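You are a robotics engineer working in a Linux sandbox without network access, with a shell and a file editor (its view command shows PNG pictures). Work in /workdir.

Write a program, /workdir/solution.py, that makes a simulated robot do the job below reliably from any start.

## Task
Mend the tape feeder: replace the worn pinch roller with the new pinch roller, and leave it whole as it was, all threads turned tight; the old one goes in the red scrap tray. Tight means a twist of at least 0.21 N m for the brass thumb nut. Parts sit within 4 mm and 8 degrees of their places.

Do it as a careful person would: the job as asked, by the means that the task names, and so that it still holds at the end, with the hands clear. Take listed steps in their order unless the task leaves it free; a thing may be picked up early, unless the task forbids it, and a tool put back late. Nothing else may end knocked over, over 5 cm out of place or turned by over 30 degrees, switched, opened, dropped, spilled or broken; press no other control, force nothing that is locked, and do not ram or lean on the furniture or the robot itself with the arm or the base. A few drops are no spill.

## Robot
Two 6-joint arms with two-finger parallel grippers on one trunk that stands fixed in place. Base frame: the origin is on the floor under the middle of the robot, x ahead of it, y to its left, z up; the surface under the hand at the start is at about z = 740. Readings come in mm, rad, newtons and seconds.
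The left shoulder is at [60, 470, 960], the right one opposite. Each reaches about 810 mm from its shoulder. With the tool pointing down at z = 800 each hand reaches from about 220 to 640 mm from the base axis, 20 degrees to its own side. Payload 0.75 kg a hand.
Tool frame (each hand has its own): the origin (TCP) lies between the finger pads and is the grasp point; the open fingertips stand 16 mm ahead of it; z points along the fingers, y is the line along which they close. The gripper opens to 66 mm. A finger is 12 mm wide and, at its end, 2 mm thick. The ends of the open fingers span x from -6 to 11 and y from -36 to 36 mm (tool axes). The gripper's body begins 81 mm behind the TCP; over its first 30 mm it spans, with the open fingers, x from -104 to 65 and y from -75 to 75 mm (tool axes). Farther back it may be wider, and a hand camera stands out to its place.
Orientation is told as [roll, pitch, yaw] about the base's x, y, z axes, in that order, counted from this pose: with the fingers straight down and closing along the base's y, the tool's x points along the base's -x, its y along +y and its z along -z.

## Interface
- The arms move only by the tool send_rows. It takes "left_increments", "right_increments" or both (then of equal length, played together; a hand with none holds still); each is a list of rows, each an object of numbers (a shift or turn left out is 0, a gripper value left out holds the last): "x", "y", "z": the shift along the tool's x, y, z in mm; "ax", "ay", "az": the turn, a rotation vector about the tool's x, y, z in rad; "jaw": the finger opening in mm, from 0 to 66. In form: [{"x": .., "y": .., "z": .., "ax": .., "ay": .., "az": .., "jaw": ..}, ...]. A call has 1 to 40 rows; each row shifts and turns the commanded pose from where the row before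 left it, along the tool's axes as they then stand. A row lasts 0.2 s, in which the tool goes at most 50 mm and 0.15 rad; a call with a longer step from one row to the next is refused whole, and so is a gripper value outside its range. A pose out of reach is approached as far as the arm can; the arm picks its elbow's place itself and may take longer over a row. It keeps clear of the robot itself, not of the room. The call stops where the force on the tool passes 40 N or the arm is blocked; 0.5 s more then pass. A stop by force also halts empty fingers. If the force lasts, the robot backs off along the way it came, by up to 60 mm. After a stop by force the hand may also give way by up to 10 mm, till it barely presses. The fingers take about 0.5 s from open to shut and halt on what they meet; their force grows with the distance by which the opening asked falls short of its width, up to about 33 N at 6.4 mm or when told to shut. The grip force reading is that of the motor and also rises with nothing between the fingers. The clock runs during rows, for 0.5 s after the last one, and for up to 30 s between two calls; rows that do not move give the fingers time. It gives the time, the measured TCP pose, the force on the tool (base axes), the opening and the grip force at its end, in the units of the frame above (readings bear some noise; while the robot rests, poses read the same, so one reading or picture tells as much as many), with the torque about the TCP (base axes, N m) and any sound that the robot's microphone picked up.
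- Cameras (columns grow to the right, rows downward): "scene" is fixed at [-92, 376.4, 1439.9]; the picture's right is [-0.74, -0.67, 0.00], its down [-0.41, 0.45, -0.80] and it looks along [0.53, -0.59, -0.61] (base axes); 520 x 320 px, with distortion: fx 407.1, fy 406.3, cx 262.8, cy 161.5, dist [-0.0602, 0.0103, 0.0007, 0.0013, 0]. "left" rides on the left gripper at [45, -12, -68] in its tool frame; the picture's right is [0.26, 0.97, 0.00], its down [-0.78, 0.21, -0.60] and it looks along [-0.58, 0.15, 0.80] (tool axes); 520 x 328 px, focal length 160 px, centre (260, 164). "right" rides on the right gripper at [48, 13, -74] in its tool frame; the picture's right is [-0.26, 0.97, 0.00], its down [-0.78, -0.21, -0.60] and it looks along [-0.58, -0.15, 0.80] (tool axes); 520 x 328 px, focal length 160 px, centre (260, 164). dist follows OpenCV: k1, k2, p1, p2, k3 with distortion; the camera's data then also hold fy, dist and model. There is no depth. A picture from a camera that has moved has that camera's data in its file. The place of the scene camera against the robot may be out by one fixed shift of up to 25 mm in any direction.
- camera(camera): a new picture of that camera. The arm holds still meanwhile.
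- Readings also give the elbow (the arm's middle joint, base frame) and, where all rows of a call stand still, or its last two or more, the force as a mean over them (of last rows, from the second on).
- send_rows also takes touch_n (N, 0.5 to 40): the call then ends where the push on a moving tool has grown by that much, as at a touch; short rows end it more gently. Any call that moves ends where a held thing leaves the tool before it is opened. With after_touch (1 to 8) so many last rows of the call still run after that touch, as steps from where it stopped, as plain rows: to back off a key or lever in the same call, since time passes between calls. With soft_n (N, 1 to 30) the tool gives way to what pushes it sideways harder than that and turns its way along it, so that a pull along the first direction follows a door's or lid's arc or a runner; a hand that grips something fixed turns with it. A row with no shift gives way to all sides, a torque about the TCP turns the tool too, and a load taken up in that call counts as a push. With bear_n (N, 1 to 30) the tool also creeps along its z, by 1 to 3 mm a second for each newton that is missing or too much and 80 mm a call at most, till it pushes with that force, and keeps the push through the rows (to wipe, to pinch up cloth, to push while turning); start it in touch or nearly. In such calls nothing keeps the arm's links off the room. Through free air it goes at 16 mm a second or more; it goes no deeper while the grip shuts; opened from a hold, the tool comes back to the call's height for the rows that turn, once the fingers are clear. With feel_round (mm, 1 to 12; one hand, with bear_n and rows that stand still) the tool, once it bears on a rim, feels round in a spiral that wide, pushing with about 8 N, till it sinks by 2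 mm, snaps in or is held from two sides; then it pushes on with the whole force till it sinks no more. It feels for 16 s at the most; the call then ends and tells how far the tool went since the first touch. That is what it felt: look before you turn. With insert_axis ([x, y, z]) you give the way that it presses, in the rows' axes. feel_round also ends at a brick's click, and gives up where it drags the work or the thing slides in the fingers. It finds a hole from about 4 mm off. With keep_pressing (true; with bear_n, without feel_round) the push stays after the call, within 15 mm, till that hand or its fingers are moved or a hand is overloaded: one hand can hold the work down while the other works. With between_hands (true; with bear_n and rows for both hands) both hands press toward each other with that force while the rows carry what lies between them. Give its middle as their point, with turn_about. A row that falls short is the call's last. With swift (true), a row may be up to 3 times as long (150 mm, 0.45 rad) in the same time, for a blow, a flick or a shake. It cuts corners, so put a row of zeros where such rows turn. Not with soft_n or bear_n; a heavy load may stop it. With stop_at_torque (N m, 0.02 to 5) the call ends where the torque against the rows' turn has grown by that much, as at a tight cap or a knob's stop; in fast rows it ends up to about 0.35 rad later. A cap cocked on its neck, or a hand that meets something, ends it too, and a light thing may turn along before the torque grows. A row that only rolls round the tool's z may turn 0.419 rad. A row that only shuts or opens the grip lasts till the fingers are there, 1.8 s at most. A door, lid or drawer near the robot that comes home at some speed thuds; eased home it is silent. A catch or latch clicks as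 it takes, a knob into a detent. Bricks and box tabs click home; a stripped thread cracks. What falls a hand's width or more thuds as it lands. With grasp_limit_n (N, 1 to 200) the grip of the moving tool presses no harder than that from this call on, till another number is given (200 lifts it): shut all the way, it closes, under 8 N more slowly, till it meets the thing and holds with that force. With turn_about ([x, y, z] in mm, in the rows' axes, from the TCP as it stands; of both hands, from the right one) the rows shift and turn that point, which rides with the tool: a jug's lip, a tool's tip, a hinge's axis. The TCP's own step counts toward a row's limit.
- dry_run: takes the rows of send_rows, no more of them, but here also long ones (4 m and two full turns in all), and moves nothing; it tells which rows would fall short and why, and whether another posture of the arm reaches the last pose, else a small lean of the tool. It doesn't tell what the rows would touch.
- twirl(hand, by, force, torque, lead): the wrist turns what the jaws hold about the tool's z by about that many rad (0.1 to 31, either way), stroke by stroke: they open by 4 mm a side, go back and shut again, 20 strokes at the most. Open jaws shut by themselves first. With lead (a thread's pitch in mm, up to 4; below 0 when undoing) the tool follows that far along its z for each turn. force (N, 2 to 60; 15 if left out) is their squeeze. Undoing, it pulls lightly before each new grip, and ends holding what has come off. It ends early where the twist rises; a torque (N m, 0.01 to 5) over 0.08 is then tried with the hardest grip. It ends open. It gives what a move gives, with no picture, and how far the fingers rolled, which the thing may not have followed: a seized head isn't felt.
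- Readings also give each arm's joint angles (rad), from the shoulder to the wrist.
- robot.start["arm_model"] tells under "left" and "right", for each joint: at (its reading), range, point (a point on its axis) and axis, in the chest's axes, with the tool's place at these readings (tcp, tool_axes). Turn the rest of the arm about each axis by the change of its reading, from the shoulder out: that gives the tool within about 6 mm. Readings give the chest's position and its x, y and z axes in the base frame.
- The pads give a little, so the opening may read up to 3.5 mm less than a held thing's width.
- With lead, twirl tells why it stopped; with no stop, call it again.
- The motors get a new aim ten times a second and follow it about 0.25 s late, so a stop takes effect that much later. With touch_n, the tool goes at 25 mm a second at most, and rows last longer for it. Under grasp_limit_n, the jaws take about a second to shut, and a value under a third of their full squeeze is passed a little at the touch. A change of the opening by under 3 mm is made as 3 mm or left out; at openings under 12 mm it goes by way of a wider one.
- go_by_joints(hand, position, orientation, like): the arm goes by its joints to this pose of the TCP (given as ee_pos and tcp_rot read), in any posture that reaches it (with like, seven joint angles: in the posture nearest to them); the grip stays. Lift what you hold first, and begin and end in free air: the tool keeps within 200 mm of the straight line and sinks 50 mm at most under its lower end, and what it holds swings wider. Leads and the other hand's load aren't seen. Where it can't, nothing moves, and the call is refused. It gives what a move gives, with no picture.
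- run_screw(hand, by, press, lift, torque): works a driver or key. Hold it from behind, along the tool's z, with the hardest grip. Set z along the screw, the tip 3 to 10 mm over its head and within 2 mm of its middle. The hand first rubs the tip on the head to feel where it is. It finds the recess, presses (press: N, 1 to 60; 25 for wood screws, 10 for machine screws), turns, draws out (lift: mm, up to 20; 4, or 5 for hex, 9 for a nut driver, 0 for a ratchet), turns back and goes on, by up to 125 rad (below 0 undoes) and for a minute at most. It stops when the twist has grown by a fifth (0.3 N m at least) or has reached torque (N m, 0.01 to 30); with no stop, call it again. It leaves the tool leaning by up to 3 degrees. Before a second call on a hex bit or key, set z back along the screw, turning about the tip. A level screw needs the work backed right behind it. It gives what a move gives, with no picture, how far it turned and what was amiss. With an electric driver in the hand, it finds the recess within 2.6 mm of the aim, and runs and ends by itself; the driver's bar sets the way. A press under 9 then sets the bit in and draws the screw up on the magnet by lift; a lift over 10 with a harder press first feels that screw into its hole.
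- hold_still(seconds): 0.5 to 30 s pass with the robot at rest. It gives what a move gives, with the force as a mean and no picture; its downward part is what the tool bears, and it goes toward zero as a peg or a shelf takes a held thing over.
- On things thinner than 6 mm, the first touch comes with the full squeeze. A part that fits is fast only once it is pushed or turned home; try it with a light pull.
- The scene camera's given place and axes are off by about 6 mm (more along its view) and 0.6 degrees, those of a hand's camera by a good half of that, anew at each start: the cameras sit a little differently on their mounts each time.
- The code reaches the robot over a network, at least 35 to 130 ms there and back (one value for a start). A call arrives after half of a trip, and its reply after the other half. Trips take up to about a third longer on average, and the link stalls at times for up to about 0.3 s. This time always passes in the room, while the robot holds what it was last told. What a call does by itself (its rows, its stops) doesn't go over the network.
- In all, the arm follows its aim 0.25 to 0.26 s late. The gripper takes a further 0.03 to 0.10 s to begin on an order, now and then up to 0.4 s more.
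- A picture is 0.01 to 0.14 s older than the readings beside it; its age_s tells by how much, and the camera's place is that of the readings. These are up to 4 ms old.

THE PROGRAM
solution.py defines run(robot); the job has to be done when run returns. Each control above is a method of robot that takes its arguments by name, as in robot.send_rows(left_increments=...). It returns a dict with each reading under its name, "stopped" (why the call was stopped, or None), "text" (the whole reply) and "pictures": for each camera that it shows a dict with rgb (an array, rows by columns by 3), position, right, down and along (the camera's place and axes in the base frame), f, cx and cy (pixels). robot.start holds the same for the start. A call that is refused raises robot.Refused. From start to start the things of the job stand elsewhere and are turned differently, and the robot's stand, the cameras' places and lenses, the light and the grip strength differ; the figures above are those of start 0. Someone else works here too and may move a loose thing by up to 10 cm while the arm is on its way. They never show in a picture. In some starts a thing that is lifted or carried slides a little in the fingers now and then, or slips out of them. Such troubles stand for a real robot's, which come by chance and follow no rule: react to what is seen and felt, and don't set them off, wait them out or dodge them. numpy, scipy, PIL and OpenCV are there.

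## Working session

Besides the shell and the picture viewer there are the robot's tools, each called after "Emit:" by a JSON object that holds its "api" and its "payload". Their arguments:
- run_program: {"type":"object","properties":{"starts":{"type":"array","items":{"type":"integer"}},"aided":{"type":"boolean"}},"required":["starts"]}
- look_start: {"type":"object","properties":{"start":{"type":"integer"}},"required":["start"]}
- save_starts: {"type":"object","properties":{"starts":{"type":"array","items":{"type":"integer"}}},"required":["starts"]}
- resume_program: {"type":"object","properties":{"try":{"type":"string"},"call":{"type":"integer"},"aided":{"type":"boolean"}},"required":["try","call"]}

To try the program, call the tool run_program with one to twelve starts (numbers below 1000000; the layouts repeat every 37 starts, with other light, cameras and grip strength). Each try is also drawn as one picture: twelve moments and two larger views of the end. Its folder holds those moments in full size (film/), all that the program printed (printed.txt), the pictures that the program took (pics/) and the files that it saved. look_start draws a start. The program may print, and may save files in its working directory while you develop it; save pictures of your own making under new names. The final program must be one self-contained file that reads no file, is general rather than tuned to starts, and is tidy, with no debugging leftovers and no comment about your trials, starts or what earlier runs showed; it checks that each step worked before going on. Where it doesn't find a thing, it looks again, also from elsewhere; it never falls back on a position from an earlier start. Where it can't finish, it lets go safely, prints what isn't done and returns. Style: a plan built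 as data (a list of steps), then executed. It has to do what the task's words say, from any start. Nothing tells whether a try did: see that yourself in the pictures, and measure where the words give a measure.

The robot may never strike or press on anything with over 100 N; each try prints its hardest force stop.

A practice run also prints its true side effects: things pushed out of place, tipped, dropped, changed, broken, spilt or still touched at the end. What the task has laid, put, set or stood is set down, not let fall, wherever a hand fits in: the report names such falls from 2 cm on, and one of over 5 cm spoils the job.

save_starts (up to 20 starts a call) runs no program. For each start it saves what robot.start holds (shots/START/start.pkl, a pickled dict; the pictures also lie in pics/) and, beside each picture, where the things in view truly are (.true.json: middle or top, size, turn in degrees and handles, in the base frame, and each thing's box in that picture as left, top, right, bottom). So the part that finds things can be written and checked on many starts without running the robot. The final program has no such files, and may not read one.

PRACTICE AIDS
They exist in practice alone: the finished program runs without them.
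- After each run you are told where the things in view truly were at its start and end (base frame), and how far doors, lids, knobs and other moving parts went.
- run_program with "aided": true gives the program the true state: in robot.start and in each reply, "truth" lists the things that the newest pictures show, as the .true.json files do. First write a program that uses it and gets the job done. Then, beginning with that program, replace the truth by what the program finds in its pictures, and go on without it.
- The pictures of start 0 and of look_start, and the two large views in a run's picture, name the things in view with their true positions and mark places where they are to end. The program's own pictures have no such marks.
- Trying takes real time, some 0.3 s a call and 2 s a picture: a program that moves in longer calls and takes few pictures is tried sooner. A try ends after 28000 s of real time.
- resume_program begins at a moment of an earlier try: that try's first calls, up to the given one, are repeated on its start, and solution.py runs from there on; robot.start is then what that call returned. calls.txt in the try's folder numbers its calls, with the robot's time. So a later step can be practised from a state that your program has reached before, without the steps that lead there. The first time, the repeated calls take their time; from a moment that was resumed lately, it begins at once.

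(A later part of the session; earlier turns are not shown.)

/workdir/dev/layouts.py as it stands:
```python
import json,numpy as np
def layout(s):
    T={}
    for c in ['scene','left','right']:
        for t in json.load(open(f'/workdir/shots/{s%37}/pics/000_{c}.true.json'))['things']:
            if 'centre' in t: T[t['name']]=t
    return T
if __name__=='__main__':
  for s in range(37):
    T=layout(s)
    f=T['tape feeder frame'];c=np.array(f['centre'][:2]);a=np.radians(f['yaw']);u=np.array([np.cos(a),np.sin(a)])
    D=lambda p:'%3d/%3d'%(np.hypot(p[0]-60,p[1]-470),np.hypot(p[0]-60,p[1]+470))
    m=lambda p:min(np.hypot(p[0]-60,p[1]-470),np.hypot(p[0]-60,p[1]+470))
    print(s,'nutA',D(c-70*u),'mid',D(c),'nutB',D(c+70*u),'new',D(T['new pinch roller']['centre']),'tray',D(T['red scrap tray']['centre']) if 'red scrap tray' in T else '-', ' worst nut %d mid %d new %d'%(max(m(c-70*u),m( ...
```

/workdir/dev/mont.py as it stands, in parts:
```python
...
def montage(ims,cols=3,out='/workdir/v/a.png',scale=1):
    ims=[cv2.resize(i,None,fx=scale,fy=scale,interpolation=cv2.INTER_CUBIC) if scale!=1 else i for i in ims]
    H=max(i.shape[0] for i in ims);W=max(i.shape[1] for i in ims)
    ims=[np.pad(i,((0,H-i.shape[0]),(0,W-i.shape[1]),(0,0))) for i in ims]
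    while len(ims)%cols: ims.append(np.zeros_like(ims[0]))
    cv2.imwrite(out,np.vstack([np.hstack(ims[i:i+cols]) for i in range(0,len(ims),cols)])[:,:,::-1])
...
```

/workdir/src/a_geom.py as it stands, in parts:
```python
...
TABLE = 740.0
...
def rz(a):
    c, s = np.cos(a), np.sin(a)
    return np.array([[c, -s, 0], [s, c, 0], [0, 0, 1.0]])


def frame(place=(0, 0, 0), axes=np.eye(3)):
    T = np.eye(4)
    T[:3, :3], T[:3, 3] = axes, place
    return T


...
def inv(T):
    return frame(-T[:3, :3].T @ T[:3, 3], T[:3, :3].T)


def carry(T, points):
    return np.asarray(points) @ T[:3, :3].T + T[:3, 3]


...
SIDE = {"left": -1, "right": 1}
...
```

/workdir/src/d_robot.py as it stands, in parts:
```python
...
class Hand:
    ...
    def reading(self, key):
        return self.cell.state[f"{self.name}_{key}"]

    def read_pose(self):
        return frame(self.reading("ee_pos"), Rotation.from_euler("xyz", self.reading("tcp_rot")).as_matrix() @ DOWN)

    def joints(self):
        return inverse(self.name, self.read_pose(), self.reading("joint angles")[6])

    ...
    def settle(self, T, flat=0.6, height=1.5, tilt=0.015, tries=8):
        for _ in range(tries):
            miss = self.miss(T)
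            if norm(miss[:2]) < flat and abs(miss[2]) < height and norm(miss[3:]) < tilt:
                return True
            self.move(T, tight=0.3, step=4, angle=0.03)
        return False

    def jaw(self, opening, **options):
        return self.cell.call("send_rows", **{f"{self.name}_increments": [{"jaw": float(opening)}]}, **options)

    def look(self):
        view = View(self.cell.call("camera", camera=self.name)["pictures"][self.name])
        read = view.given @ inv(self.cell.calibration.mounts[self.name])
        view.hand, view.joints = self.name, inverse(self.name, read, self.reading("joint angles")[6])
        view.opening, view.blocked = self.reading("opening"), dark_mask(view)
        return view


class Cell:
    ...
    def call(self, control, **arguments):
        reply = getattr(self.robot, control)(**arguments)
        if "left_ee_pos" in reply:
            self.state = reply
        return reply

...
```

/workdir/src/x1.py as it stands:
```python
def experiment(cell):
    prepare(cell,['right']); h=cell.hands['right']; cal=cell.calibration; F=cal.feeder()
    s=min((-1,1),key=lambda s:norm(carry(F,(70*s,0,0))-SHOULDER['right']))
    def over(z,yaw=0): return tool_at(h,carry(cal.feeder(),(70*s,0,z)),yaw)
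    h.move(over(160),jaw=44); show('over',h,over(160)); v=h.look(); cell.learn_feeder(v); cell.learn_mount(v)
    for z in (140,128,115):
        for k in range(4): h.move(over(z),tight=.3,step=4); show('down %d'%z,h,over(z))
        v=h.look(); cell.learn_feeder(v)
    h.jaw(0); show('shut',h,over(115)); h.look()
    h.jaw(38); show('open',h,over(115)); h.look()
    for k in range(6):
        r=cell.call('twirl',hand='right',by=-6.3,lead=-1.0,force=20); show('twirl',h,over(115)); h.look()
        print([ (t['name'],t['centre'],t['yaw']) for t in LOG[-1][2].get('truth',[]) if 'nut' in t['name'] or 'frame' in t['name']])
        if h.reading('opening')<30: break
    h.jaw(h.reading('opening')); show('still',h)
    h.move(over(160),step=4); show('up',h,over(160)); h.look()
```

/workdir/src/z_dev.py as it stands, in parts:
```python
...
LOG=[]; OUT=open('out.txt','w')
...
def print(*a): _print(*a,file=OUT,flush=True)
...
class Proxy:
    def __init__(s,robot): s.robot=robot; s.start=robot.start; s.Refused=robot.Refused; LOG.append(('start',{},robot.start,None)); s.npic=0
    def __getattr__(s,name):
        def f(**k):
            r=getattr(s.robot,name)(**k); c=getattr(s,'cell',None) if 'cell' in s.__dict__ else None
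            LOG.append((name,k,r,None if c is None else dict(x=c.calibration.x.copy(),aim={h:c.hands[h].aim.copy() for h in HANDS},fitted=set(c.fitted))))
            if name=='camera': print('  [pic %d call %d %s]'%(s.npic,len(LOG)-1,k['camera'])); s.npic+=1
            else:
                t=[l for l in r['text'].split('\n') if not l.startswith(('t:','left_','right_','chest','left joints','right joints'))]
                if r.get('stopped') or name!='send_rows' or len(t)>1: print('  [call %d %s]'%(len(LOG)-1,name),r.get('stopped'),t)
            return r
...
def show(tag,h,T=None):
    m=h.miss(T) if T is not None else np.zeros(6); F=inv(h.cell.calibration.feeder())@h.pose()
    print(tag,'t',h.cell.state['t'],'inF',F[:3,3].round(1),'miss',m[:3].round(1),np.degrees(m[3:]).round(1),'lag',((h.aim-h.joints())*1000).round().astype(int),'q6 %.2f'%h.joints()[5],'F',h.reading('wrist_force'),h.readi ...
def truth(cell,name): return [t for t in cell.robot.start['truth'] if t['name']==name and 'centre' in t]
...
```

View /workdir/v/a.png

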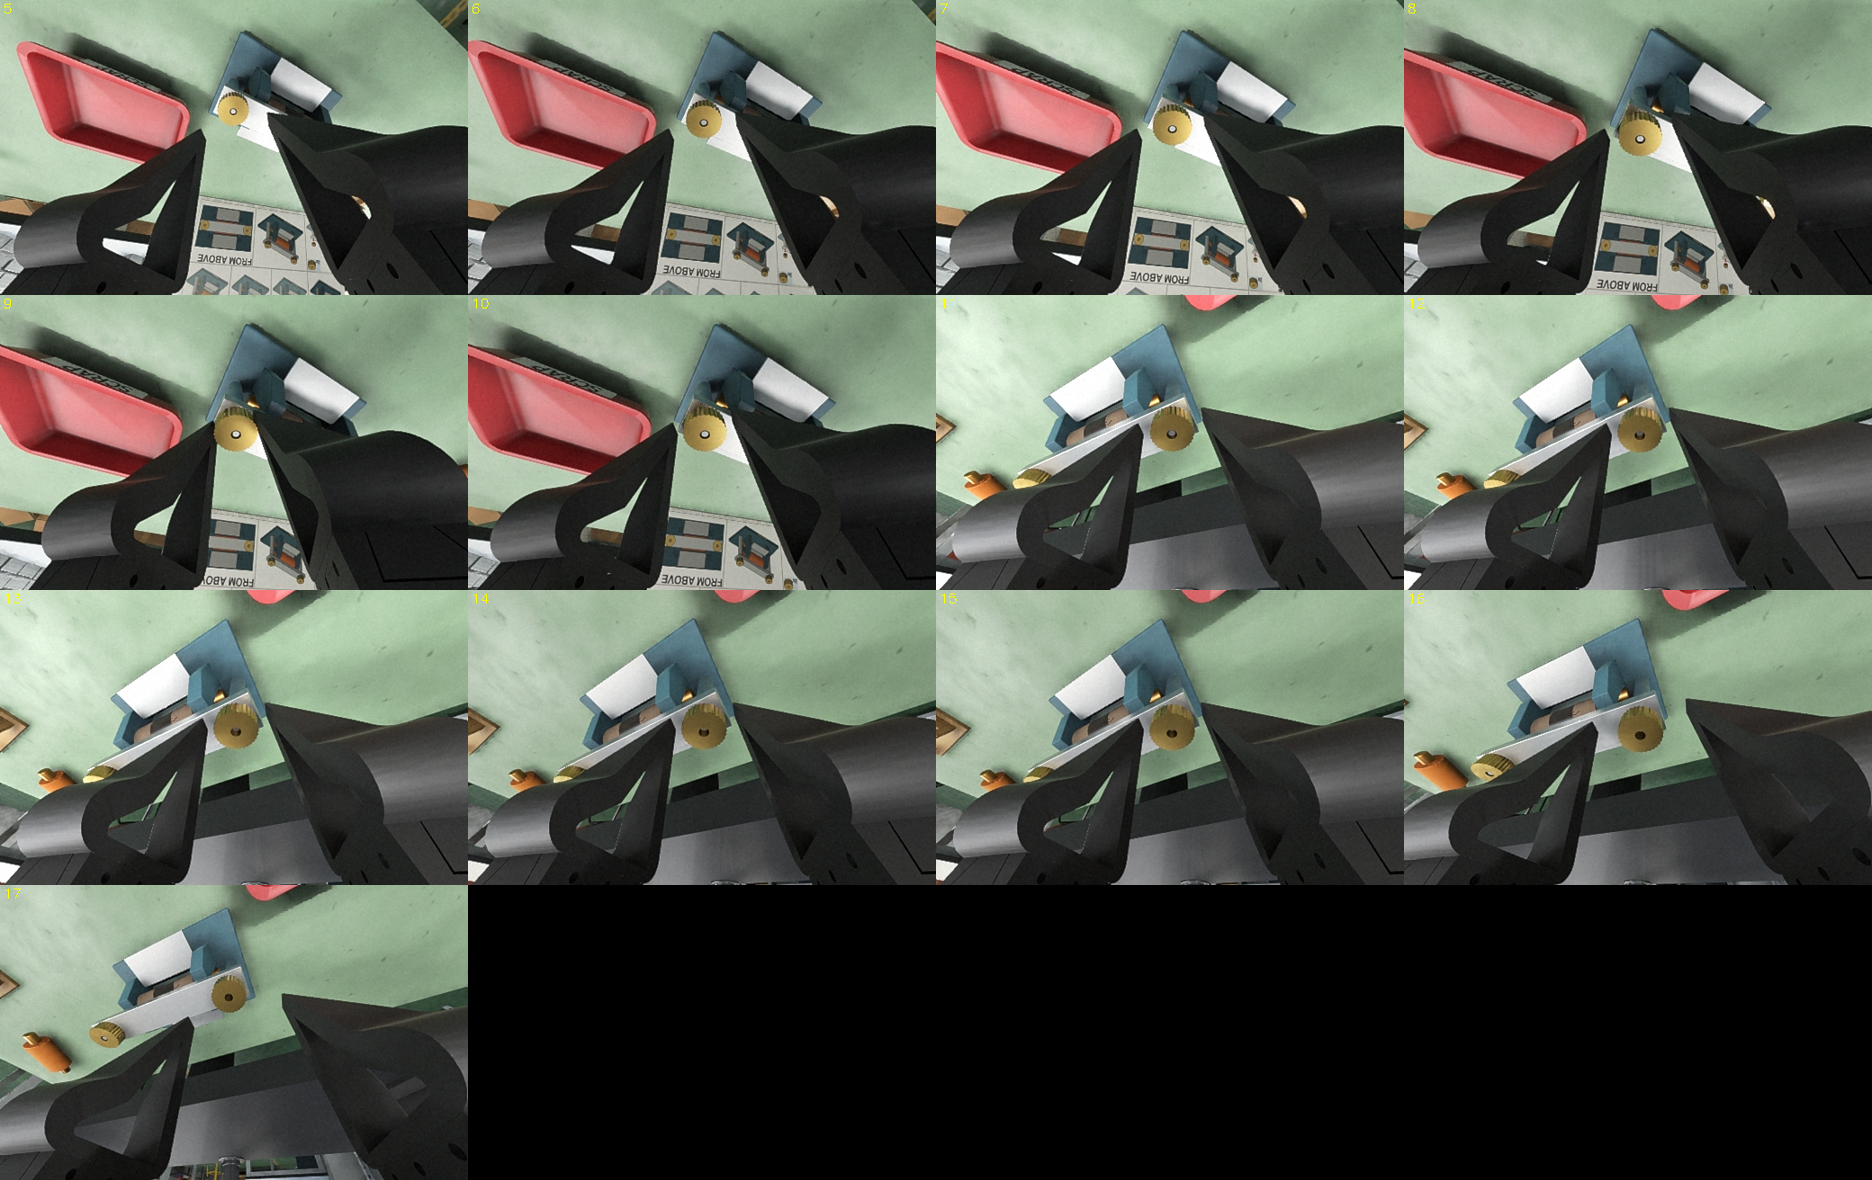

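```bash
cd /workdir/src; head -8 ../runs/006_start11/calls.txt | cut -c1-200; sed -n 33,38p ../runs/006_start11/calls.txt | cut -c1-200
python3 - <<'E'
s=open('z_dev.py').read()
s=s.replace("""    def __init__(s,robot): s.robot=robot; s.start=robot.start; s.Refused=robot.Refused; LOG.append(('start',{},robot.start,None)); s.npic=0
""","""    def __init__(s,robot):
        s.robot=robot; s.start=robot.start; s.Refused=robot.Refused; s.npic=0; s.old=[]
        if RESUME: s.old=pickle.load(open('/workdir/runs/%s/log.pkl'%RESUME[0],'rb'))[:RESUME[1]+1]; s.start=s.old[0][2]
        LOG.append(('start',{},s.start,None))
""").replace("""            r=getattr(s.robot,name)(**k); c=""","""            if len(LOG)<len(s.old):
                assert s.old[len(LOG)][0]==name,(len(LOG),name); r=s.old[len(LOG)][2]
                if repr(s.old[len(LOG)][1])!=repr(k): print('  REPLAY DIFFERS',len(LOG))
            else:
                if len(LOG)==len(s.old): print('======== LIVE')
                r=getattr(s.robot,name)(**k)
            c=""").replace("LOG=[];","RESUME=None; LOG=[];")
s+='''def parts(cell,keys=('nut','frame')):
    print('   ',[(t['name'][-9:],(carry(inv(truthF(cell)),t['centre'])).round(1).tolist(),t['yaw'],t['tilt']) for t in LOG[-1][2].get('truth',[]) if 'centre' in t and any(k in t['name'] for k in keys)])
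def truthF(cell):
    f=truth(cell,'tape feeder frame')[0]; return frame([*f['centre'][:2],TABLE],rz(np.radians(f['yaw'])))
'''
open('z_dev.py','w').write(s)
s=open('x1.py').read()
s=s[:s.index("    for k in range(6):\n        r=cell.call")]+'''    for k in range(4):
        r=cell.call('twirl',hand='right',by=-31,lead=-1.0,force=20); show('twirl',h,over(115)); h.look(); parts(cell)
        if h.reading('opening')<30: break
    cell.call('send_rows',right_increments=[{'z':-5}]*6); show('up',h); h.look(); parts(cell)
    T=h.read_pose(); q=h.joints()
    cell.call('go_by_joints',hand='right',position=h.reading('ee_pos'),orientation=h.reading('tcp_rot')); h.aim=q; show('sync',h); h.look()
RESUME=('006_start11',33)
'''
open('x1.py','w').write(s)
E
./mk x1.py
```

```text
1 3.6 s send_rows
2 5.0 s send_rows
3 6.8 s send_rows
4 6.9 s camera
5 9.3 s send_rows
6 9.4 s camera
7 12.1 s send_rows
8 12.2 s camera
33 41.0 s camera
34 111.9 s twirl
35 112.0 s camera
36 144.7 s twirl
37 144.8 s camera
38 177.5 s twirl
```

Emit:
{"api": "resume_program", "payload": {"try": "006_start11", "call": 33, "aided": true}}

```text
start 11: the program ran to its end; ended at 335 s after 12 calls; force stops 0; side effects: none; picture: runs/007_start11/film.png
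truly, at the start (base frame, mm): tape feeder frame middle [353.0, -165.0, 794.0], turned -92.0 degrees; drive roller middle [353.0, -165.0, 772.0], turned -92.0 degrees; new pinch roller middle [336.0, 184.0, 758.0], turned -26.0 degrees; pressure bridge middle [353.0, -165.0, 826.0], turned -92.0 degrees; brass thumb nut middle [355.0, -95.0, 843.0], turned -92.0 degrees; brass thumb nut middle [351.0, -235.0, 843.0], turned -92.0 degrees; worn pinch roller middle [353.0, -165.0, 806.0], turned -92.0 degrees; red scrap tray top [465.0, -370.0, 744.0], turned -90.0 degrees; roller rest middle [475.0, 150.0, 755.0], turned -90.0 degrees; leaflet middle [702.0, 19.0, 873.0], turned -82.0 degrees; red scrap tray middle [465.0, -370.0, 760.0], turned -90.0 degrees
truly, at the end (base frame, mm): tape feeder frame middle [353.0, -165.0, 794.0], turned -92.0 degrees; drive roller middle [353.0, -165.0, 772.0], turned -92.0 degrees; new pinch roller middle [336.0, 184.0, 758.0], turned -26.0 degrees; pressure bridge middle [353.0, -165.0, 826.0], turned -92.0 degrees; brass thumb nut middle [355.0, -95.0, 843.0], turned -92.0 degrees; brass thumb nut middle [351.0, -235.0, 849.0], turned -127.0 degrees; worn pinch roller middle [353.0, -165.0, 806.0], turned -92.0 degrees; red scrap tray top [465.0, -370.0, 744.0], turned -90.0 degrees; red scrap tray middle [465.0, -370.0, 760.0], turned -90.0 degrees; square sign block middle [305.0, -620.0, 755.0], turned -104.0 degrees; aluminium spacer middle [380.0, -620.0, 751.0], turned -85.0 degrees; cotton word block middle [460.0, -615.0, 755.0], turned -84.0 degrees; roller rest middle [475.0, 150.0, 755.0], turned -90.0 degrees; leaflet middle [702.0, 19.0, 873.0], turned -82.0 degrees
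```

```bash
cd /workdir; sed -n '/LIVE/,$p' runs/007_start11/out.txt; grep -c DIFF runs/007_start11/out.txt;  python3 dev/mont.py 007 "range(11,17)" 3 1.2
```

```text
======== LIVE
  [call 34 twirl] None ['fingers rolled: -8.919', 'strokes: 5']
twirl t 110.8 inF [ 69.9  -1.  114.7] miss [-1.   0.1 -0.3] [ -0.1  -1.1 147.8] lag [   0  -18   -5   -6   12 2584] q6 -2.55 F [0.6, 0.6, 0.9] [-0.13, 0.07, 0.0] jaw 66.1 0.0
  [pic 11 call 35 right]
    [('der frame', [0.0, 0.0, 54.0], -92.0, 0), ('thumb nut', [-70.0, -0.4, 103.0], -92.0, 0), ('thumb nut', [70.0, 0.4, 104.0], 53.0, 0)]
  [call 36 twirl] None ['fingers rolled: -12.741', 'strokes: 6']
twirl t 191.8 inF [ 69.6   1.3 115.9] miss [1.4 0.3 0.9] [  0.1  -1.7 160.7] lag [   7  -20    3  -15    7 2823] q6 -2.79 F [-0.3, 0.1, 0.3] [-0.07, 0.02, 0.07] jaw 62.6 0.0
  [pic 12 call 37 right]
    [('der frame', [0.0, 0.0, 54.0], -92.0, 0), ('thumb nut', [-70.0, -0.4, 103.0], -92.0, 0), ('thumb nut', [70.0, 0.4, 106.0], 60.0, 0)]
  [call 38 twirl] None ['fingers rolled: -12.392', 'strokes: 5']
twirl t 263.1 inF [ 69.9   0.1 115.7] miss [0.1 0.1 0.7] [  0.9  -1.7 148.6] lag [  10  -19    0  -25    7 2620] q6 -2.59 F [-0.7, 0.0, 0.2] [-0.09, 0.02, 0.01] jaw 62.6 0.0
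  [pic 13 call 39 right]
    [('der frame', [0.0, 0.0, 54.0], -92.0, 0), ('thumb nut', [-70.0, -0.4, 103.0], -92.0, 0), ('thumb nut', [70.0, 0.4, 108.0], 52.0, 0)]
  [call 40 twirl] None ['fingers rolled: -9.425', 'strokes: 5']
twirl t 331.9 inF [ 70.1  -1.  115. ] miss [-1. -0. -0.] [  0.9  -2.2 148. ] lag [  10  -16   -8  -30   15 2613] q6 -2.58 F [-0.5, -0.3, -0.7] [-0.09, 0.01, 0.01] jaw 62.6 0.0
  [pic 14 call 41 right]
    [('der frame', [0.0, 0.0, 54.0], -92.0, 0), ('thumb nut', [-70.0, -0.4, 103.0], -92.0, 0), ('thumb nut', [70.0, 0.4, 109.0], -127.0, 0)]
up t 333.8 inF [ 73.5  -5.  134.7] miss [0. 0. 0.] [0. 0. 0.] lag [  10   25   12  -28  -67 2614] q6 -2.58 F [-1.0, 0.6, -6.0] [0.18, -0.17, -0.05] jaw 62.6 0.0
  [pic 15 call 43 right]
    [('der frame', [0.0, 0.0, 54.0], -92.0, 0), ('thumb nut', [-70.0, -0.4, 103.0], -92.0, 0), ('thumb nut', [70.0, 0.4, 109.0], -127.0, 0)]
  [call 44 go_by_joints] None []
sync t 334.8 inF [ 73.6  -5.1 134.6] miss [0. 0. 0.] [0. 0. 0.] lag [ 0  0 -1  0  0  0] q6 -2.58 F [0.1, -0.1, 1.8] [0.01, 0.0, -0.01] jaw 62.6 0.0
  [pic 16 call 45 right]
0
17
```

View /workdir/v/a.png

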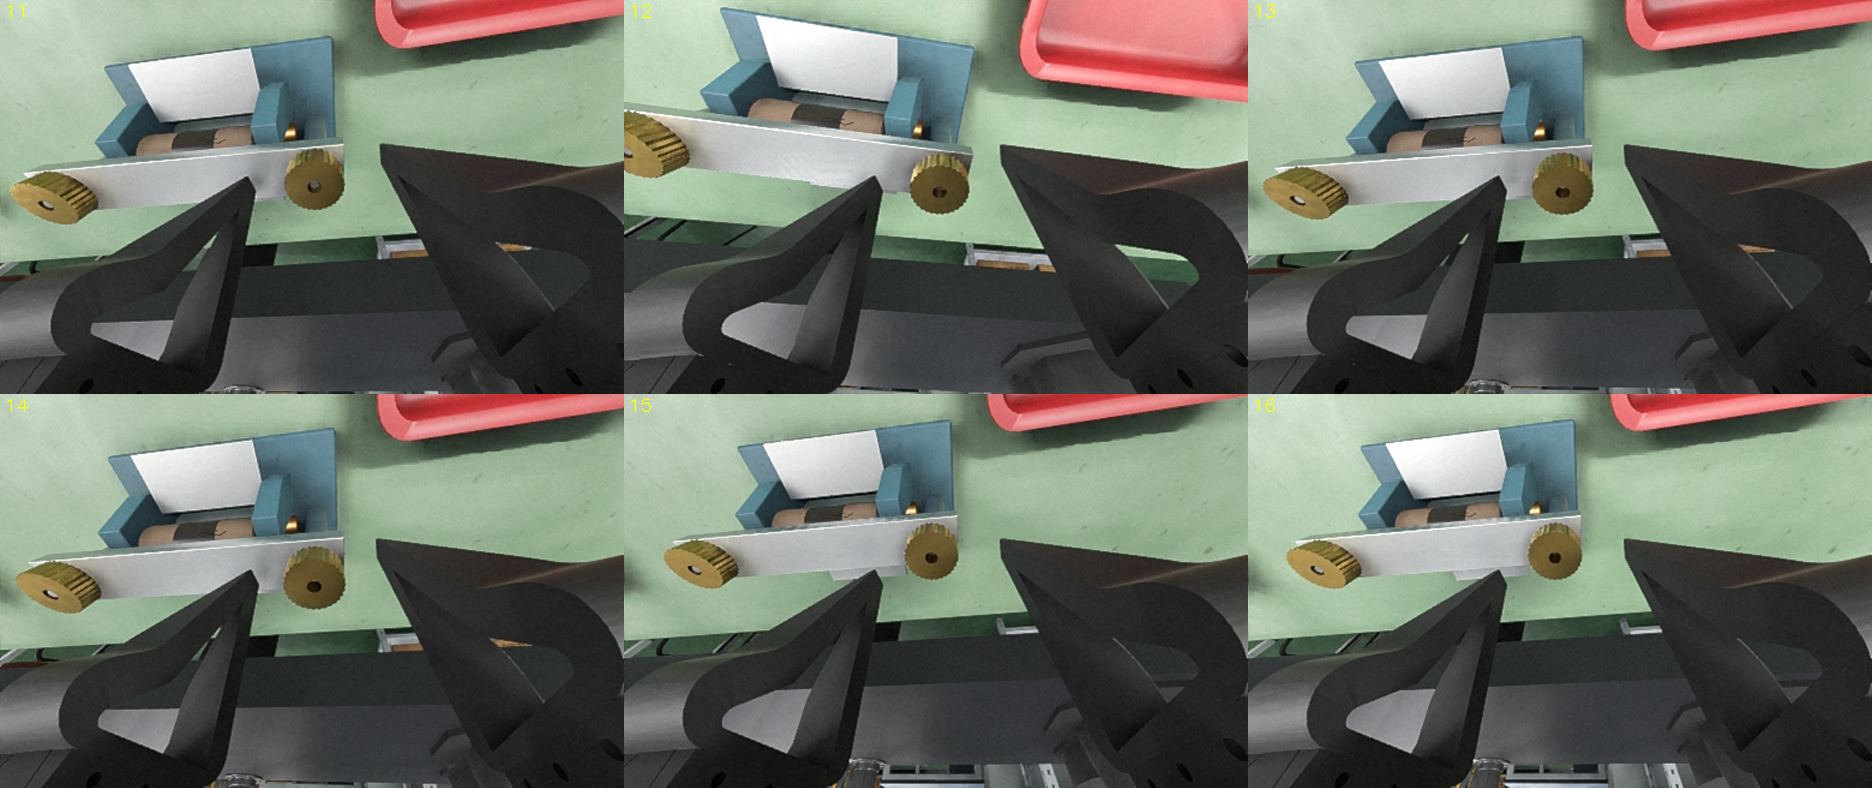

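```bash
cd /workdir/src; python3 - <<'E'
s=open('x1.py').read()
s=s[:s.index("    for k in range(4):\n        r=cell.call")]+'''    def roll(a,**k):
        n=int(np.ceil(abs(a)/.41)); h.aim=h.aim+np.r_[0,0,0,0,0,a*SIDE[h.name]]
        return cell.call('send_rows',right_increments=[{'az':float(a/n)}]*n,**k)
    z=115
    for k in range(14):
        roll(2.6-h.aim[5]); 
        T=over(z,-2.6)
        ok=h.settle(T,flat=.7,height=1); show('ready %s'%ok,h,T)
        h.jaw(0); roll(-5.2); show('rolled',h); h.look(); parts(cell)
        h.jaw(40); z+=5.2/6.283
    h.look(); parts(cell)
RESUME=('006_start11',33)
'''
open('x1.py','w').write(s)
E
./mk x1.py
```

```text
(no output)
```

Emit:
{"api": "resume_program", "payload": {"try": "006_start11", "call": 33, "aided": true}}

```text
start 11: the program ran to its end; ended at 206 s after 105 calls; force stops 0; side effects: none; picture: runs/008_start11/film.png
truly, at the start (base frame, mm): tape feeder frame middle [353.0, -165.0, 794.0], turned -92.0 degrees; drive roller middle [353.0, -165.0, 772.0], turned -92.0 degrees; new pinch roller middle [336.0, 184.0, 758.0], turned -26.0 degrees; pressure bridge middle [353.0, -165.0, 826.0], turned -92.0 degrees; brass thumb nut middle [355.0, -95.0, 843.0], turned -92.0 degrees; brass thumb nut middle [351.0, -235.0, 843.0], turned -92.0 degrees; worn pinch roller middle [353.0, -165.0, 806.0], turned -92.0 degrees; red scrap tray top [465.0, -370.0, 744.0], turned -90.0 degrees; roller rest middle [475.0, 150.0, 755.0], turned -90.0 degrees; leaflet middle [702.0, 19.0, 873.0], turned -82.0 degrees; red scrap tray middle [465.0, -370.0, 760.0], turned -90.0 degrees
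truly, at the end (base frame, mm): tape feeder frame middle [353.0, -165.0, 794.0], turned -92.0 degrees; drive roller middle [353.0, -165.0, 772.0], turned -92.0 degrees; new pinch roller middle [336.0, 184.0, 758.0], turned -26.0 degrees; pressure bridge middle [353.0, -165.0, 826.0], turned -92.0 degrees; brass thumb nut middle [355.0, -95.0, 843.0], turned -92.0 degrees; brass thumb nut middle [351.0, -235.0, 849.0], turned 112.0 degrees; worn pinch roller middle [353.0, -165.0, 806.0], turned -92.0 degrees; red scrap tray top [465.0, -370.0, 744.0], turned -90.0 degrees; red scrap tray middle [465.0, -370.0, 760.0], turned -90.0 degrees; aluminium spacer middle [380.0, -620.0, 751.0], turned -85.0 degrees; square sign block middle [305.0, -620.0, 755.0], turned -104.0 degrees; cotton word block middle [460.0, -615.0, 755.0], turned -84.0 degrees; roller rest middle [475.0, 150.0, 755.0], turned -90.0 degrees; leaflet middle [702.0, 19.0, 873.0], turned -82.0 degrees
```

```bash
cd /workdir; sed -n '/LIVE/,$p' runs/008_start11/out.txt | grep -v pic;  python3 dev/mont.py 008 "range(14,26)" 4 0.9
```

```text
======== LIVE
ready True t 47.6 inF [ 70.1  -0.1 114.7] miss [-0.1 -0.1 -0.3] [ 0.2 -0.1 -0.4] lag [ -1  14 -10  -2   7   1] q6 2.64 F [-4.2, -3.3, 1.4] [0.0, 0.07, -0.03] jaw 38.3 0.1
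rolled t 51.9 inF [ 70.    0.3 115.1] miss [0. 0. 0.] [0. 0. 0.] lag [-1  9  0 -1 -7 -8] q6 -2.55 F [-4.9, -2.9, 9.0] [0.04, -0.23, 0.0] jaw 26.1 33.3
    [('der frame', [0.0, 0.0, 54.0], -92.0, 0), ('thumb nut', [-70.0, -0.4, 103.0], -92.0, 0), ('thumb nut', [70.0, 0.4, 104.0], -155.0, 0)]
ready True t 58.3 inF [ 70.1  -0.2 116.1] miss [-0.2 -0.1  0.2] [ 0.  -0.3 -0.1] lag [  2 -21   3   3   1   0] q6 2.64 F [6.8, 4.4, -1.4] [-0.19, 0.19, 0.01] jaw 40.3 0.1
rolled t 62.5 inF [ 69.9  -0.3 116.8] miss [0. 0. 0.] [0. 0. 0.] lag [  2 -19   4   2  -1 -10] q6 -2.55 F [1.4, 0.8, 0.1] [0.17, -0.28, 0.01] jaw 26.1 33.2
    [('der frame', [0.0, 0.0, 54.0], -92.0, 0), ('thumb nut', [-70.0, -0.4, 103.0], -92.0, 0), ('thumb nut', [70.0, 0.4, 105.0], 142.0, 0)]
ready True t 69.2 inF [ 70.2   0.3 116.7] miss [ 0.3 -0.2  0. ] [-0.1  0.1 -0.1] lag [ -1 -23   6   0  -3   2] q6 2.64 F [6.0, 5.2, -2.4] [-0.05, 0.17, -0.04] jaw 40.3 0.1
rolled t 73.3 inF [ 70.   -0.1 117.6] miss [0. 0. 0.] [0. 0. 0.] lag [ -2 -19   3   0  -1 -18] q6 -2.54 F [2.4, 4.2, 0.0] [0.29, -0.09, -0.06] jaw 26.4 33.1
    [('der frame', [0.0, 0.0, 54.0], -92.0, 0), ('thumb nut', [-70.0, -0.4, 103.0], -92.0, 0), ('thumb nut', [70.0, 0.4, 105.0], 80.0, 0)]
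ready True t 78.8 inF [ 70.2   0.3 117.2] miss [ 0.3 -0.2 -0.3] [ 0. -0.  0.] lag [ 4 12 -6  2 -1  6] q6 2.64 F [-5.9, -4.9, -0.4] [0.13, -0.22, 0.04] jaw 40.3 0.1
rolled t 83.0 inF [ 70.1   0.6 117.5] miss [0. 0. 0.] [0. 0. 0.] lag [  2  11  -4   6  -4 -16] q6 -2.54 F [-5.2, -4.4, 7.3] [-0.02, 0.02, -0.08] jaw 26.4 33.2
    [('der frame', [0.0, 0.0, 54.0], -92.0, 0), ('thumb nut', [-70.0, -0.4, 103.0], -92.0, 0), ('thumb nut', [70.0, 0.4, 106.0], 18.0, 0)]
ready True t 90.3 inF [ 70.1  -0.3 118. ] miss [-0.3 -0.1 -0.3] [-0.   0.  -0.3] lag [  3 -23  -7   3   3  -2] q6 2.64 F [-0.1, -0.8, -5.5] [0.21, -0.19, 0.05] jaw 40.3 0.1
rolled t 94.5 inF [ 70.2  -0.2 119.2] miss [0. 0. 0.] [0. 0. 0.] lag [  4 -22  -4   1  -3 -10] q6 -2.55 F [-1.3, -2.0, -1.0] [-0.1, -0.29, -0.03] jaw 26.7 32.8
    [('der frame', [0.0, 0.0, 54.0], -92.0, 0), ('thumb nut', [-70.0, -0.4, 103.0], -92.0, 0), ('thumb nut', [70.0, 0.4, 107.0], -43.0, 0)]
ready True t 101.3 inF [ 69.8   0.  118.8] miss [ 0.1  0.2 -0.4] [-0.  0.  0.] lag [-2 11  7  2 -2  5] q6 2.64 F [1.3, 1.7, 3.6] [-0.14, 0.18, 0.0] jaw 39.7 0.1
rolled t 105.7 inF [ 70.2   0.4 119.1] miss [0. 0. 0.] [0. 0. 0.] lag [ 1 12  7 -1 -3 -6] q6 -2.55 F [-0.8, 0.9, 11.4] [-0.11, 0.04, -0.03] jaw 26.7 33.2
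    [('der frame', [0.0, 0.0, 54.0], -92.0, 0), ('thumb nut', [-70.0, -0.4, 103.0], -92.0, 0), ('thumb nut', [70.0, 0.4, 108.0], -105.0, 0)]
ready True t 112.6 inF [ 70.4  -0.2 120.1] miss [-0.2 -0.4  0.1] [ 0.1 -0.   0.1] lag [  4 -21 -10   1   5   9] q6 2.63 F [1.2, -0.2, -5.7] [0.05, -0.05, 0.05] jaw 39.7 0.0
rolled t 116.9 inF [ 70.1  -0.3 121.4] miss [0. 0. 0.] [0. 0. 0.] lag [  2 -21  -5   4  -4  -6] q6 -2.55 F [-1.3, -1.9, -1.7] [0.0, -0.26, -0.03] jaw 27.0 33.4
    [('der frame', [0.0, 0.0, 54.0], -92.0, 0), ('thumb nut', [-70.0, -0.4, 103.0], -92.0, 0), ('thumb nut', [70.0, 0.4, 109.0], -168.0, 0)]
ready True t 127.0 inF [ 70.4   0.5 121. ] miss [ 0.4 -0.5  0.2] [ 0.1 -0.1  0. ] lag [  1  11 -10   1  -3   7] q6 2.64 F [-5.1, -3.3, 0.9] [-0.07, 0.19, -0.05] jaw 40.0 0.1
rolled t 131.2 inF [ 69.9   0.8 121.5] miss [0. 0. 0.] [0. 0. 0.] lag [  1   8  -3   0 -11  -9] q6 -2.55 F [-8.5, -7.4, 1.7] [0.13, -0.2, 0.0] jaw 27.0 33.3
    [('der frame', [0.0, 0.0, 54.0], -92.0, 0), ('thumb nut', [-70.0, -0.4, 103.0], -92.0, 0), ('thumb nut', [70.0, 0.4, 109.0], 129.0, 0)]
ready True t 137.6 inF [ 70.3  -0.2 121.7] miss [-0.2 -0.3  0.1] [-0.1  0.2  0.4] lag [  4 -23   8   0   0  14] q6 2.63 F [6.8, 5.4, -3.3] [0.18, -0.15, 0.02] jaw 40.0 0.0
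rolled t 141.8 inF [ 70.3  -1.2 122.1] miss [0. 0. 0.] [0. 0. 0.] lag [  1 -20   5   3   2  -6] q6 -2.55 F [5.4, 4.1, 0.2] [0.03, -0.13, 0.03] jaw 27.0 33.2
    [('der frame', [0.0, 0.0, 54.0], -92.0, 0), ('thumb nut', [-70.0, -0.4, 103.0], -92.0, 0), ('thumb nut', [70.1, -0.6, 110.0], 68.0, 0)]
ready True t 147.3 inF [ 69.4   0.4 123.4] miss [0.4 0.5 0.9] [ 0.  -0.1  0.1] lag [-2 11 -7  4 -1  6] q6 2.64 F [-6.0, -5.6, -0.1] [0.24, -0.16, 0.0] jaw 40.0 0.0
rolled t 151.4 inF [ 70.    1.4 123.1] miss [0. 0. 0.] [0. 0. 0.] lag [ 2  8 -3  3 -4 -5] q6 -2.55 F [-3.7, -3.4, 1.5] [-0.19, 0.15, 0.0] jaw 27.0 32.9
    [('der frame', [0.0, 0.0, 54.0], -92.0, 0), ('thumb nut', [-70.0, -0.4, 103.0], -92.0, 0), ('thumb nut', [70.0, 0.4, 109.0], 6.0, 0)]
ready True t 158.9 inF [ 70.5   0.2 124.1] miss [ 0.2 -0.6  0.8] [ 0.1 -0.1 -0.1] lag [ -3  15 -10   5  -3   5] q6 2.64 F [-4.9, -4.2, 0.5] [-0.1, 0.07, 0.06] jaw 40.0 0.1
rolled t 163.2 inF [ 69.9   0.4 123.7] miss [0. 0. 0.] [0. 0. 0.] lag [-2 11 -6  2 -6 -1] q6 -2.56 F [-9.1, -5.2, 2.3] [0.07, -0.11, -0.05] jaw 26.7 33.0
    [('der frame', [0.0, 0.0, 54.0], -92.0, 0), ('thumb nut', [-70.0, -0.4, 103.0], -92.0, 0), ('thumb nut', [70.0, 0.4, 109.0], -58.0, 0)]
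ready True t 172.6 inF [ 70.1   0.4 123.9] miss [ 0.4 -0.1 -0.2] [-0.   0.   0.1] lag [ -2  14 -11   5   1   7] q6 2.63 F [-5.9, -4.3, 0.3] [-0.06, -0.01, 0.05] jaw 39.7 0.1
rolled t 176.8 inF [ 69.9   0.7 124. ] miss [0. 0. 0.] [0. 0. 0.] lag [-2 11 -6  4 -6 -8] q6 -2.55 F [-3.0, -2.0, 0.5] [-0.16, 0.15, 0.01] jaw 26.4 33.2
    [('der frame', [0.0, 0.0, 54.0], -92.0, 0), ('thumb nut', [-70.0, -0.4, 103.0], -92.0, 0), ('thumb nut', [70.0, 0.4, 109.0], -122.0, 1)]
ready False t 190.4 inF [ 70.6  -0.8 125.3] miss [-0.8 -0.5  0.3] [ 0.1 -0.   0.3] lag [  2 -21   5  -1   0  12] q6 2.63 F [6.3, 4.0, -2.1] [0.08, -0.06, -0.03] jaw 40.3 0.1
rolled t 194.7 inF [ 70.5  -0.9 126.2] miss [0. 0. 0.] [0. 0. 0.] lag [  0 -18   5   3  -1  -3] q6 -2.55 F [3.8, 2.9, 0.9] [0.11, -0.19, 0.01] jaw 26.1 33.0
    [('der frame', [0.0, 0.0, 54.0], -92.0, 0), ('thumb nut', [-70.0, -0.4, 103.0], -92.0, 0), ('thumb nut', [70.0, 0.4, 110.0], 175.0, 0)]
ready True t 200.1 inF [ 70.1   0.2 125.8] miss [ 0.2 -0.1  0. ] [0.1 0.2 0.3] lag [-1 10 -5  1 -3 16] q6 2.63 F [-5.4, -4.2, -0.2] [0.11, -0.24, 0.06] jaw 40.3 0.0
rolled t 204.3 inF [ 70.3   0.9 125.8] miss [0. 0. 0.] [0. 0. 0.] lag [ 2 10 -5  0 -1 -3] q6 -2.55 F [-2.9, -2.9, 0.5] [-0.03, 0.1, -0.02] jaw 26.1 33.1
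    [('der frame', [0.0, 0.0, 54.0], -92.0, 0), ('thumb nut', [-70.0, -0.4, 103.0], -92.0, 0), ('thumb nut', [70.0, 0.4, 109.0], 112.0, 0)]
    [('der frame', [0.0, 0.0, 54.0], -92.0, 0), ('thumb nut', [-70.0, -0.4, 103.0], -92.0, 0), ('thumb nut', [70.0, 0.4, 109.0], 112.0, 0)]
26
```

```bash
cd /workdir/dev; cat > t7.py <<'E'
from layouts import *
import cv2
ims=[]
for s in range(37):
    T=layout(s); f=T['tape feeder frame'];c=np.array(f['centre'][:2]);a=np.radians(f['yaw']);u=np.array([np.cos(a),np.sin(a)])
    L=T['leaflet']; b=np.radians(L['yaw']); v=np.array([np.cos(b),np.sin(b)]); n=np.array([-v[1],v[0]]); n*=np.sign(n[0])
    def d(p):
        q=np.array(p[:2])-L['centre'][:2]; return '%4d(%4d)'%(-q@n-L['size'][1]/2,abs(q@v)-210)
    print(s,L['centre'],L['yaw'],L['size'],'nut',d(c+70*u),d(c-70*u),'new',d(T['new pinch roller']['centre']),'tray',d(T['red scrap tray']['centre']) if 'red scrap tray' in T else '')
    im=np.full((300,400,3),255,np.uint8); P=lambda p:(int(190-p[1]*.28),int(280-p[0]*.28))
    for h in (470,-470): cv2.circle(im,P((60,h)),int(595*.28),(200,200,200),1)
    for k,t in T.items():
        col={'tape feeder frame':(200,100,0),'new pinch roller':(0,140,255),'red scrap tray':(0,0,220),'roller rest':(60,120,150),'leaflet':(90,90,90)}.get(k,(0,160,0))
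        if k in('drive roller','worn pinch roller','pressure bridge','brass thumb nut'): continue
        R=cv2.boxPoints(((t['centre'][0],t['centre'][1]),(t['size'][0],t['size'][1]),t['yaw'])); cv2.polylines(im,[np.array([P(p) for p in R])],True,col,2)
    cv2.putText(im,str(s),(4,20),0,.7,(0,0,0),2); ims.append(im[40:,40:350,::-1])
from mont import montage; montage(ims,cols=6)
E
python3 t7.py
```

```text
0 [620.0, -196.0, 873.0] -92.0 [420.0, 193.0, 265.0] nut  229( -54)   90( -37) new  -26( 103) tray  142(-131)
1 [698.0, -188.0, 873.0] -84.0 [420.0, 193.0, 265.0] nut  125(-173)  180( -44) new  -27( 112) tray  154( -53)
2 [749.0, -52.0, 873.0] -85.0 [420.0, 193.0, 265.0] nut  266(-159)  256( -19) new  252( 162) tray  151( -63)
3 [692.0, -82.0, 873.0] -93.0 [420.0, 193.0, 265.0] nut  194(-160)  194(-119) new  276(   0) tray  117(  39)Traceback (most recent call last):
  File "/workdir/dev/t7.py", line 6, in <module>
    L=T['leaflet']; b=np.radians(L['yaw']); v=np.array([np.cos(b),np.sin(b)]); n=np.array([-v[1],v[0]]); n*=np.sign(n[0])
      ~^^^^^^^^^^^
KeyError: 'leaflet'
```

View /workdir/v/a.png

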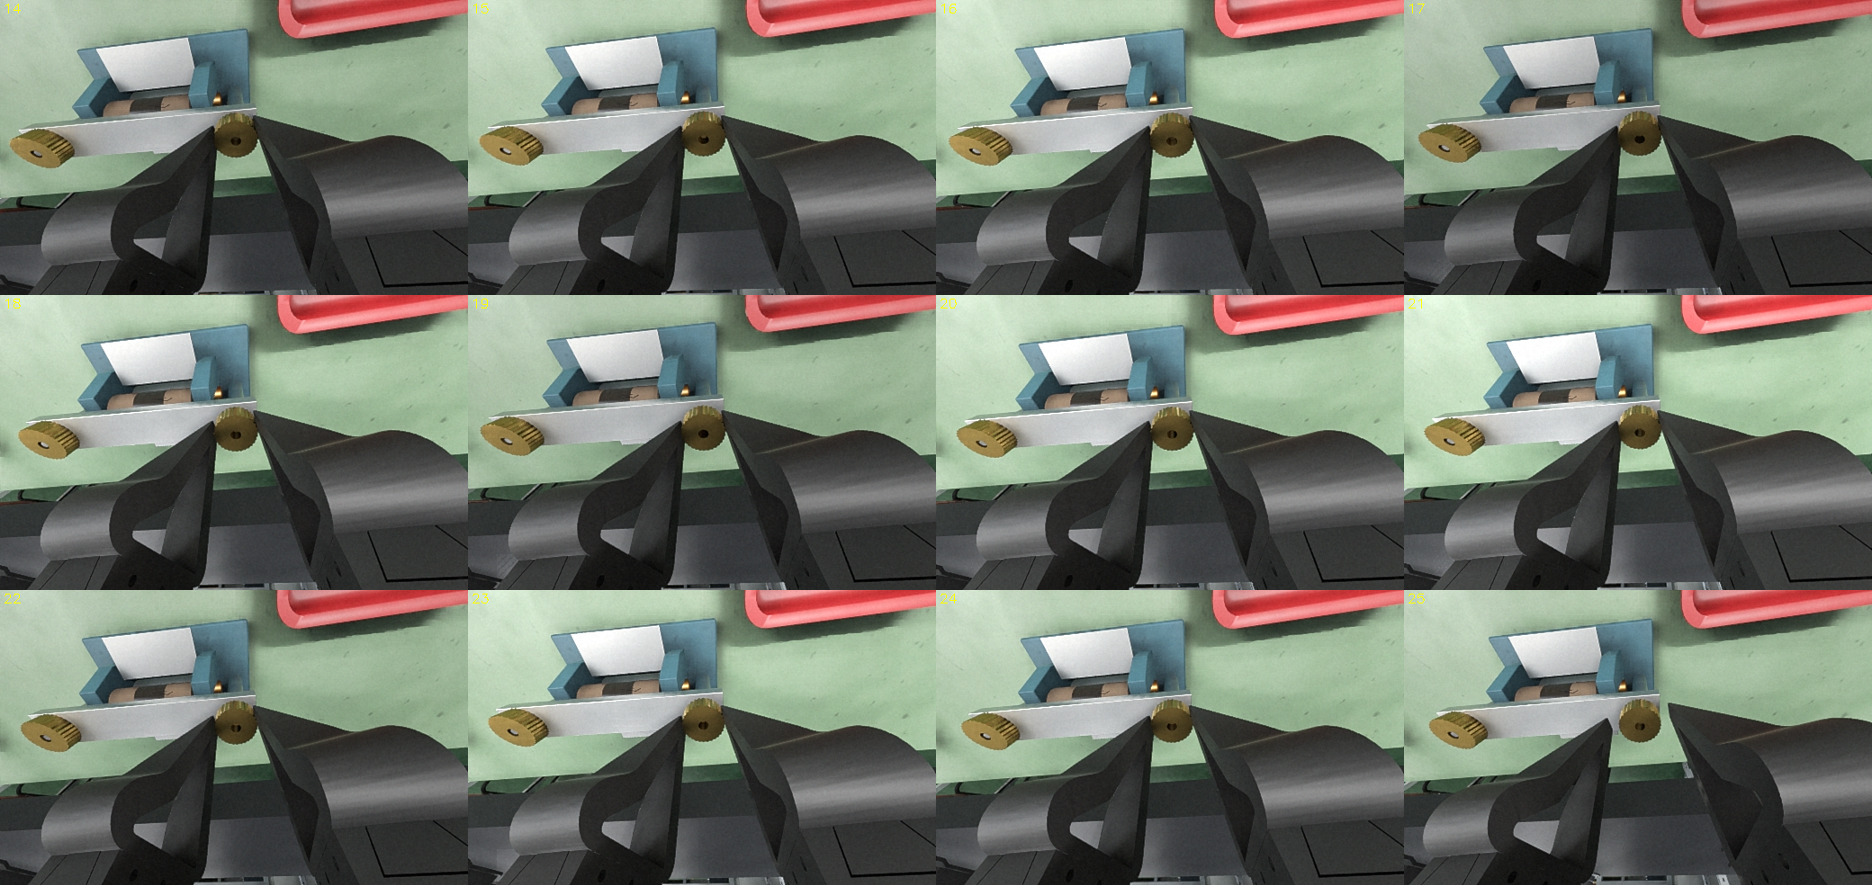

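```bash
cd /workdir/dev; sed -i "s/    L=T\['leaflet'\];/    L=T.get('leaflet',dict(centre=[2000,0,0],yaw=-90,size=[1,1]));/; s/cv2.putText(im,str(s),(4,20)/cv2.putText(im,str(s),(44,60)/" t7.py; python3 t7.py
```

```text
0 [620.0, -196.0, 873.0] -92.0 [420.0, 193.0, 265.0] nut  229( -54)   90( -37) new  -26( 103) tray  142(-131)
1 [698.0, -188.0, 873.0] -84.0 [420.0, 193.0, 265.0] nut  125(-173)  180( -44) new  -27( 112) tray  154( -53)
2 [749.0, -52.0, 873.0] -85.0 [420.0, 193.0, 265.0] nut  266(-159)  256( -19) new  252( 162) tray  151( -63)
3 [692.0, -82.0, 873.0] -93.0 [420.0, 193.0, 265.0] nut  194(-160)  194(-119) new  276(   0) tray  117(  39)
4 [2000, 0, 0] -90 [1, 1] nut 1542(-187) 1556( -48) new 1406(-140) tray 1480(   5)
5 [2000, 0, 0] -90 [1, 1] nut 1596(-154) 1616( -15) new 1461( 158) tray 1484(   9)
6 [2000, 0, 0] -90 [1, 1] nut 1610( -82) 1676(  40) new 1490( -30) tray 1484( -90)
7 [2000, 0, 0] -90 [1, 1] nut 1554( -57) 1586(-194) new 1728( -81) tray 1534( 159)
8 [687.0, -4.0, 873.0] -92.0 [420.0, 193.0, 265.0] nut  103(-204)  198(-113) new  275( 122) tray  119( -36)
9 [670.0, -100.0, 873.0] -88.0 [420.0, 193.0, 265.0] nut  141(-203)  178( -68) new  231(  53) tray  114( -47)
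10 [733.0, -14.0, 873.0] -93.0 [420.0, 193.0, 265.0] nut  225( -85)  122(-180) new  274(-103) tray   52( 154)
11 [702.0, 19.0, 873.0] -82.0 [420.0, 193.0, 265.0] nut  286(  -7)  262(-145) new  242(   4) tray  192( 142)
12 [694.0, 102.0, 873.0] -91.0 [420.0, 193.0, 265.0] nut  321(-148)  198(-203) new   72( -84) tray  239(  41)
13 [2000, 0, 0] -90 [1, 1] nut 1523(-175) 1531( -36) new 1699(-101) tray 1484( -90)
14 [682.0, -204.0, 873.0] -87.0 [420.0, 193.0, 265.0] nut  211(-146)  156( -17) new    0( 209) tray  178(-149)
15 [680.0, 1.0, 873.0] -82.0 [420.0, 193.0, 265.0] nut  236(-176)  202(-107) new  200( -44) tray  161(  77)
16 [711.0, -71.0, 873.0] -94.0 [420.0, 193.0, 265.0] nut  264(-178)  283(-102) new   85(  74) tray  135(   5)
17 [2000, 0, 0] -90 [1, 1] nut 1647(-159) 1681( -24) new 1512(-128) tray 1567(-104)
18 [700.0, -87.0, 873.0] -93.0 [420.0, 193.0, 265.0] nut  256(-202)  241( -78) new   95(-157) tray  125(  34)
19 [503.0, 491.0, 873.0] -45.0 [420.0, 193.0, 265.0] nut  304(-149)  226(-154) new  105(-169) tray  141( 101)
20 [741.0, -203.0, 873.0] -85.0 [420.0, 193.0, 265.0] nut  220(-150)  155( -26) new  242( 157) tray  147( -13)
21 [699.0, -84.0, 873.0] -91.0 [420.0, 193.0, 265.0] nut  238(-141)  326( -33) new  102(-141) tray  209(-107)
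22 [717.0, -51.0, 873.0] -89.0 [420.0, 193.0, 265.0] nut  303(-160)  279( -22) new   73( -97) tray  198( -85)
23 [2000, 0, 0] -90 [1, 1] nut 1674(  22) 1642(-114) new 1447(-116) tray 1534( 159)
24 [720.0, 158.0, 873.0] -90.0 [420.0, 193.0, 265.0] nut  199(-169)   89(-163) new  227(  42) tray 
25 [702.0, 89.0, 873.0] -88.0 [420.0, 193.0, 265.0] nut  178(-121)  271(-194) new  286( -38) tray  152( 140)
26 [722.0, -164.0, 873.0] -89.0 [420.0, 193.0, 265.0] nut  260(-193)  233( -89) new  158( -24) tray  164(  -8)
27 [709.0, 199.0, 873.0] -87.0 [420.0, 193.0, 265.0] nut  206( -28)  342( -62) new  289(-187) tray  166( 145)
28 [741.0, -257.0, 873.0] -100.0 [420.0, 193.0, 265.0] nut  335(-139)  287(  -7) new  113(   9) tray  242( -92)
29 [2000, 0, 0] -90 [1, 1] nut 1622(-186) 1676( -57) new 1601( 131) tray 1484(   9)
30 [689.0, -73.0, 873.0] -100.0 [420.0, 193.0, 265.0] nut  273(-209)  148(-146) new  303( -56) tray   89(  22)
31 [695.0, -131.0, 873.0] -89.0 [420.0, 193.0, 265.0] nut  166(-140)  238(-159) new   70( -35) tray  137(  24)
32 [719.0, 314.0, 873.0] -89.0 [420.0, 193.0, 265.0] nut  111( -55)  128(-194) new  275(-151) tray  113( 120)
33 [2000, 0, 0] -90 [1, 1] nut 1516( -82) 1610(-187) new 1600( -50) tray 1434( 159)
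34 [2000, 0, 0] -90 [1, 1] nut 1697(  72) 1615( -40) new 1583( -45) tray 1534( 259)
35 [726.0, 21.0, 873.0] -88.0 [420.0, 193.0, 265.0] nut  158( -45)  285(-104) new   49(  88) tray  126( 123)
36 [673.0, -4.0, 873.0] -100.0 [420.0, 193.0, 265.0] nut   70( -87)  208(-107) new  224( -20) tray   44( 186)
```

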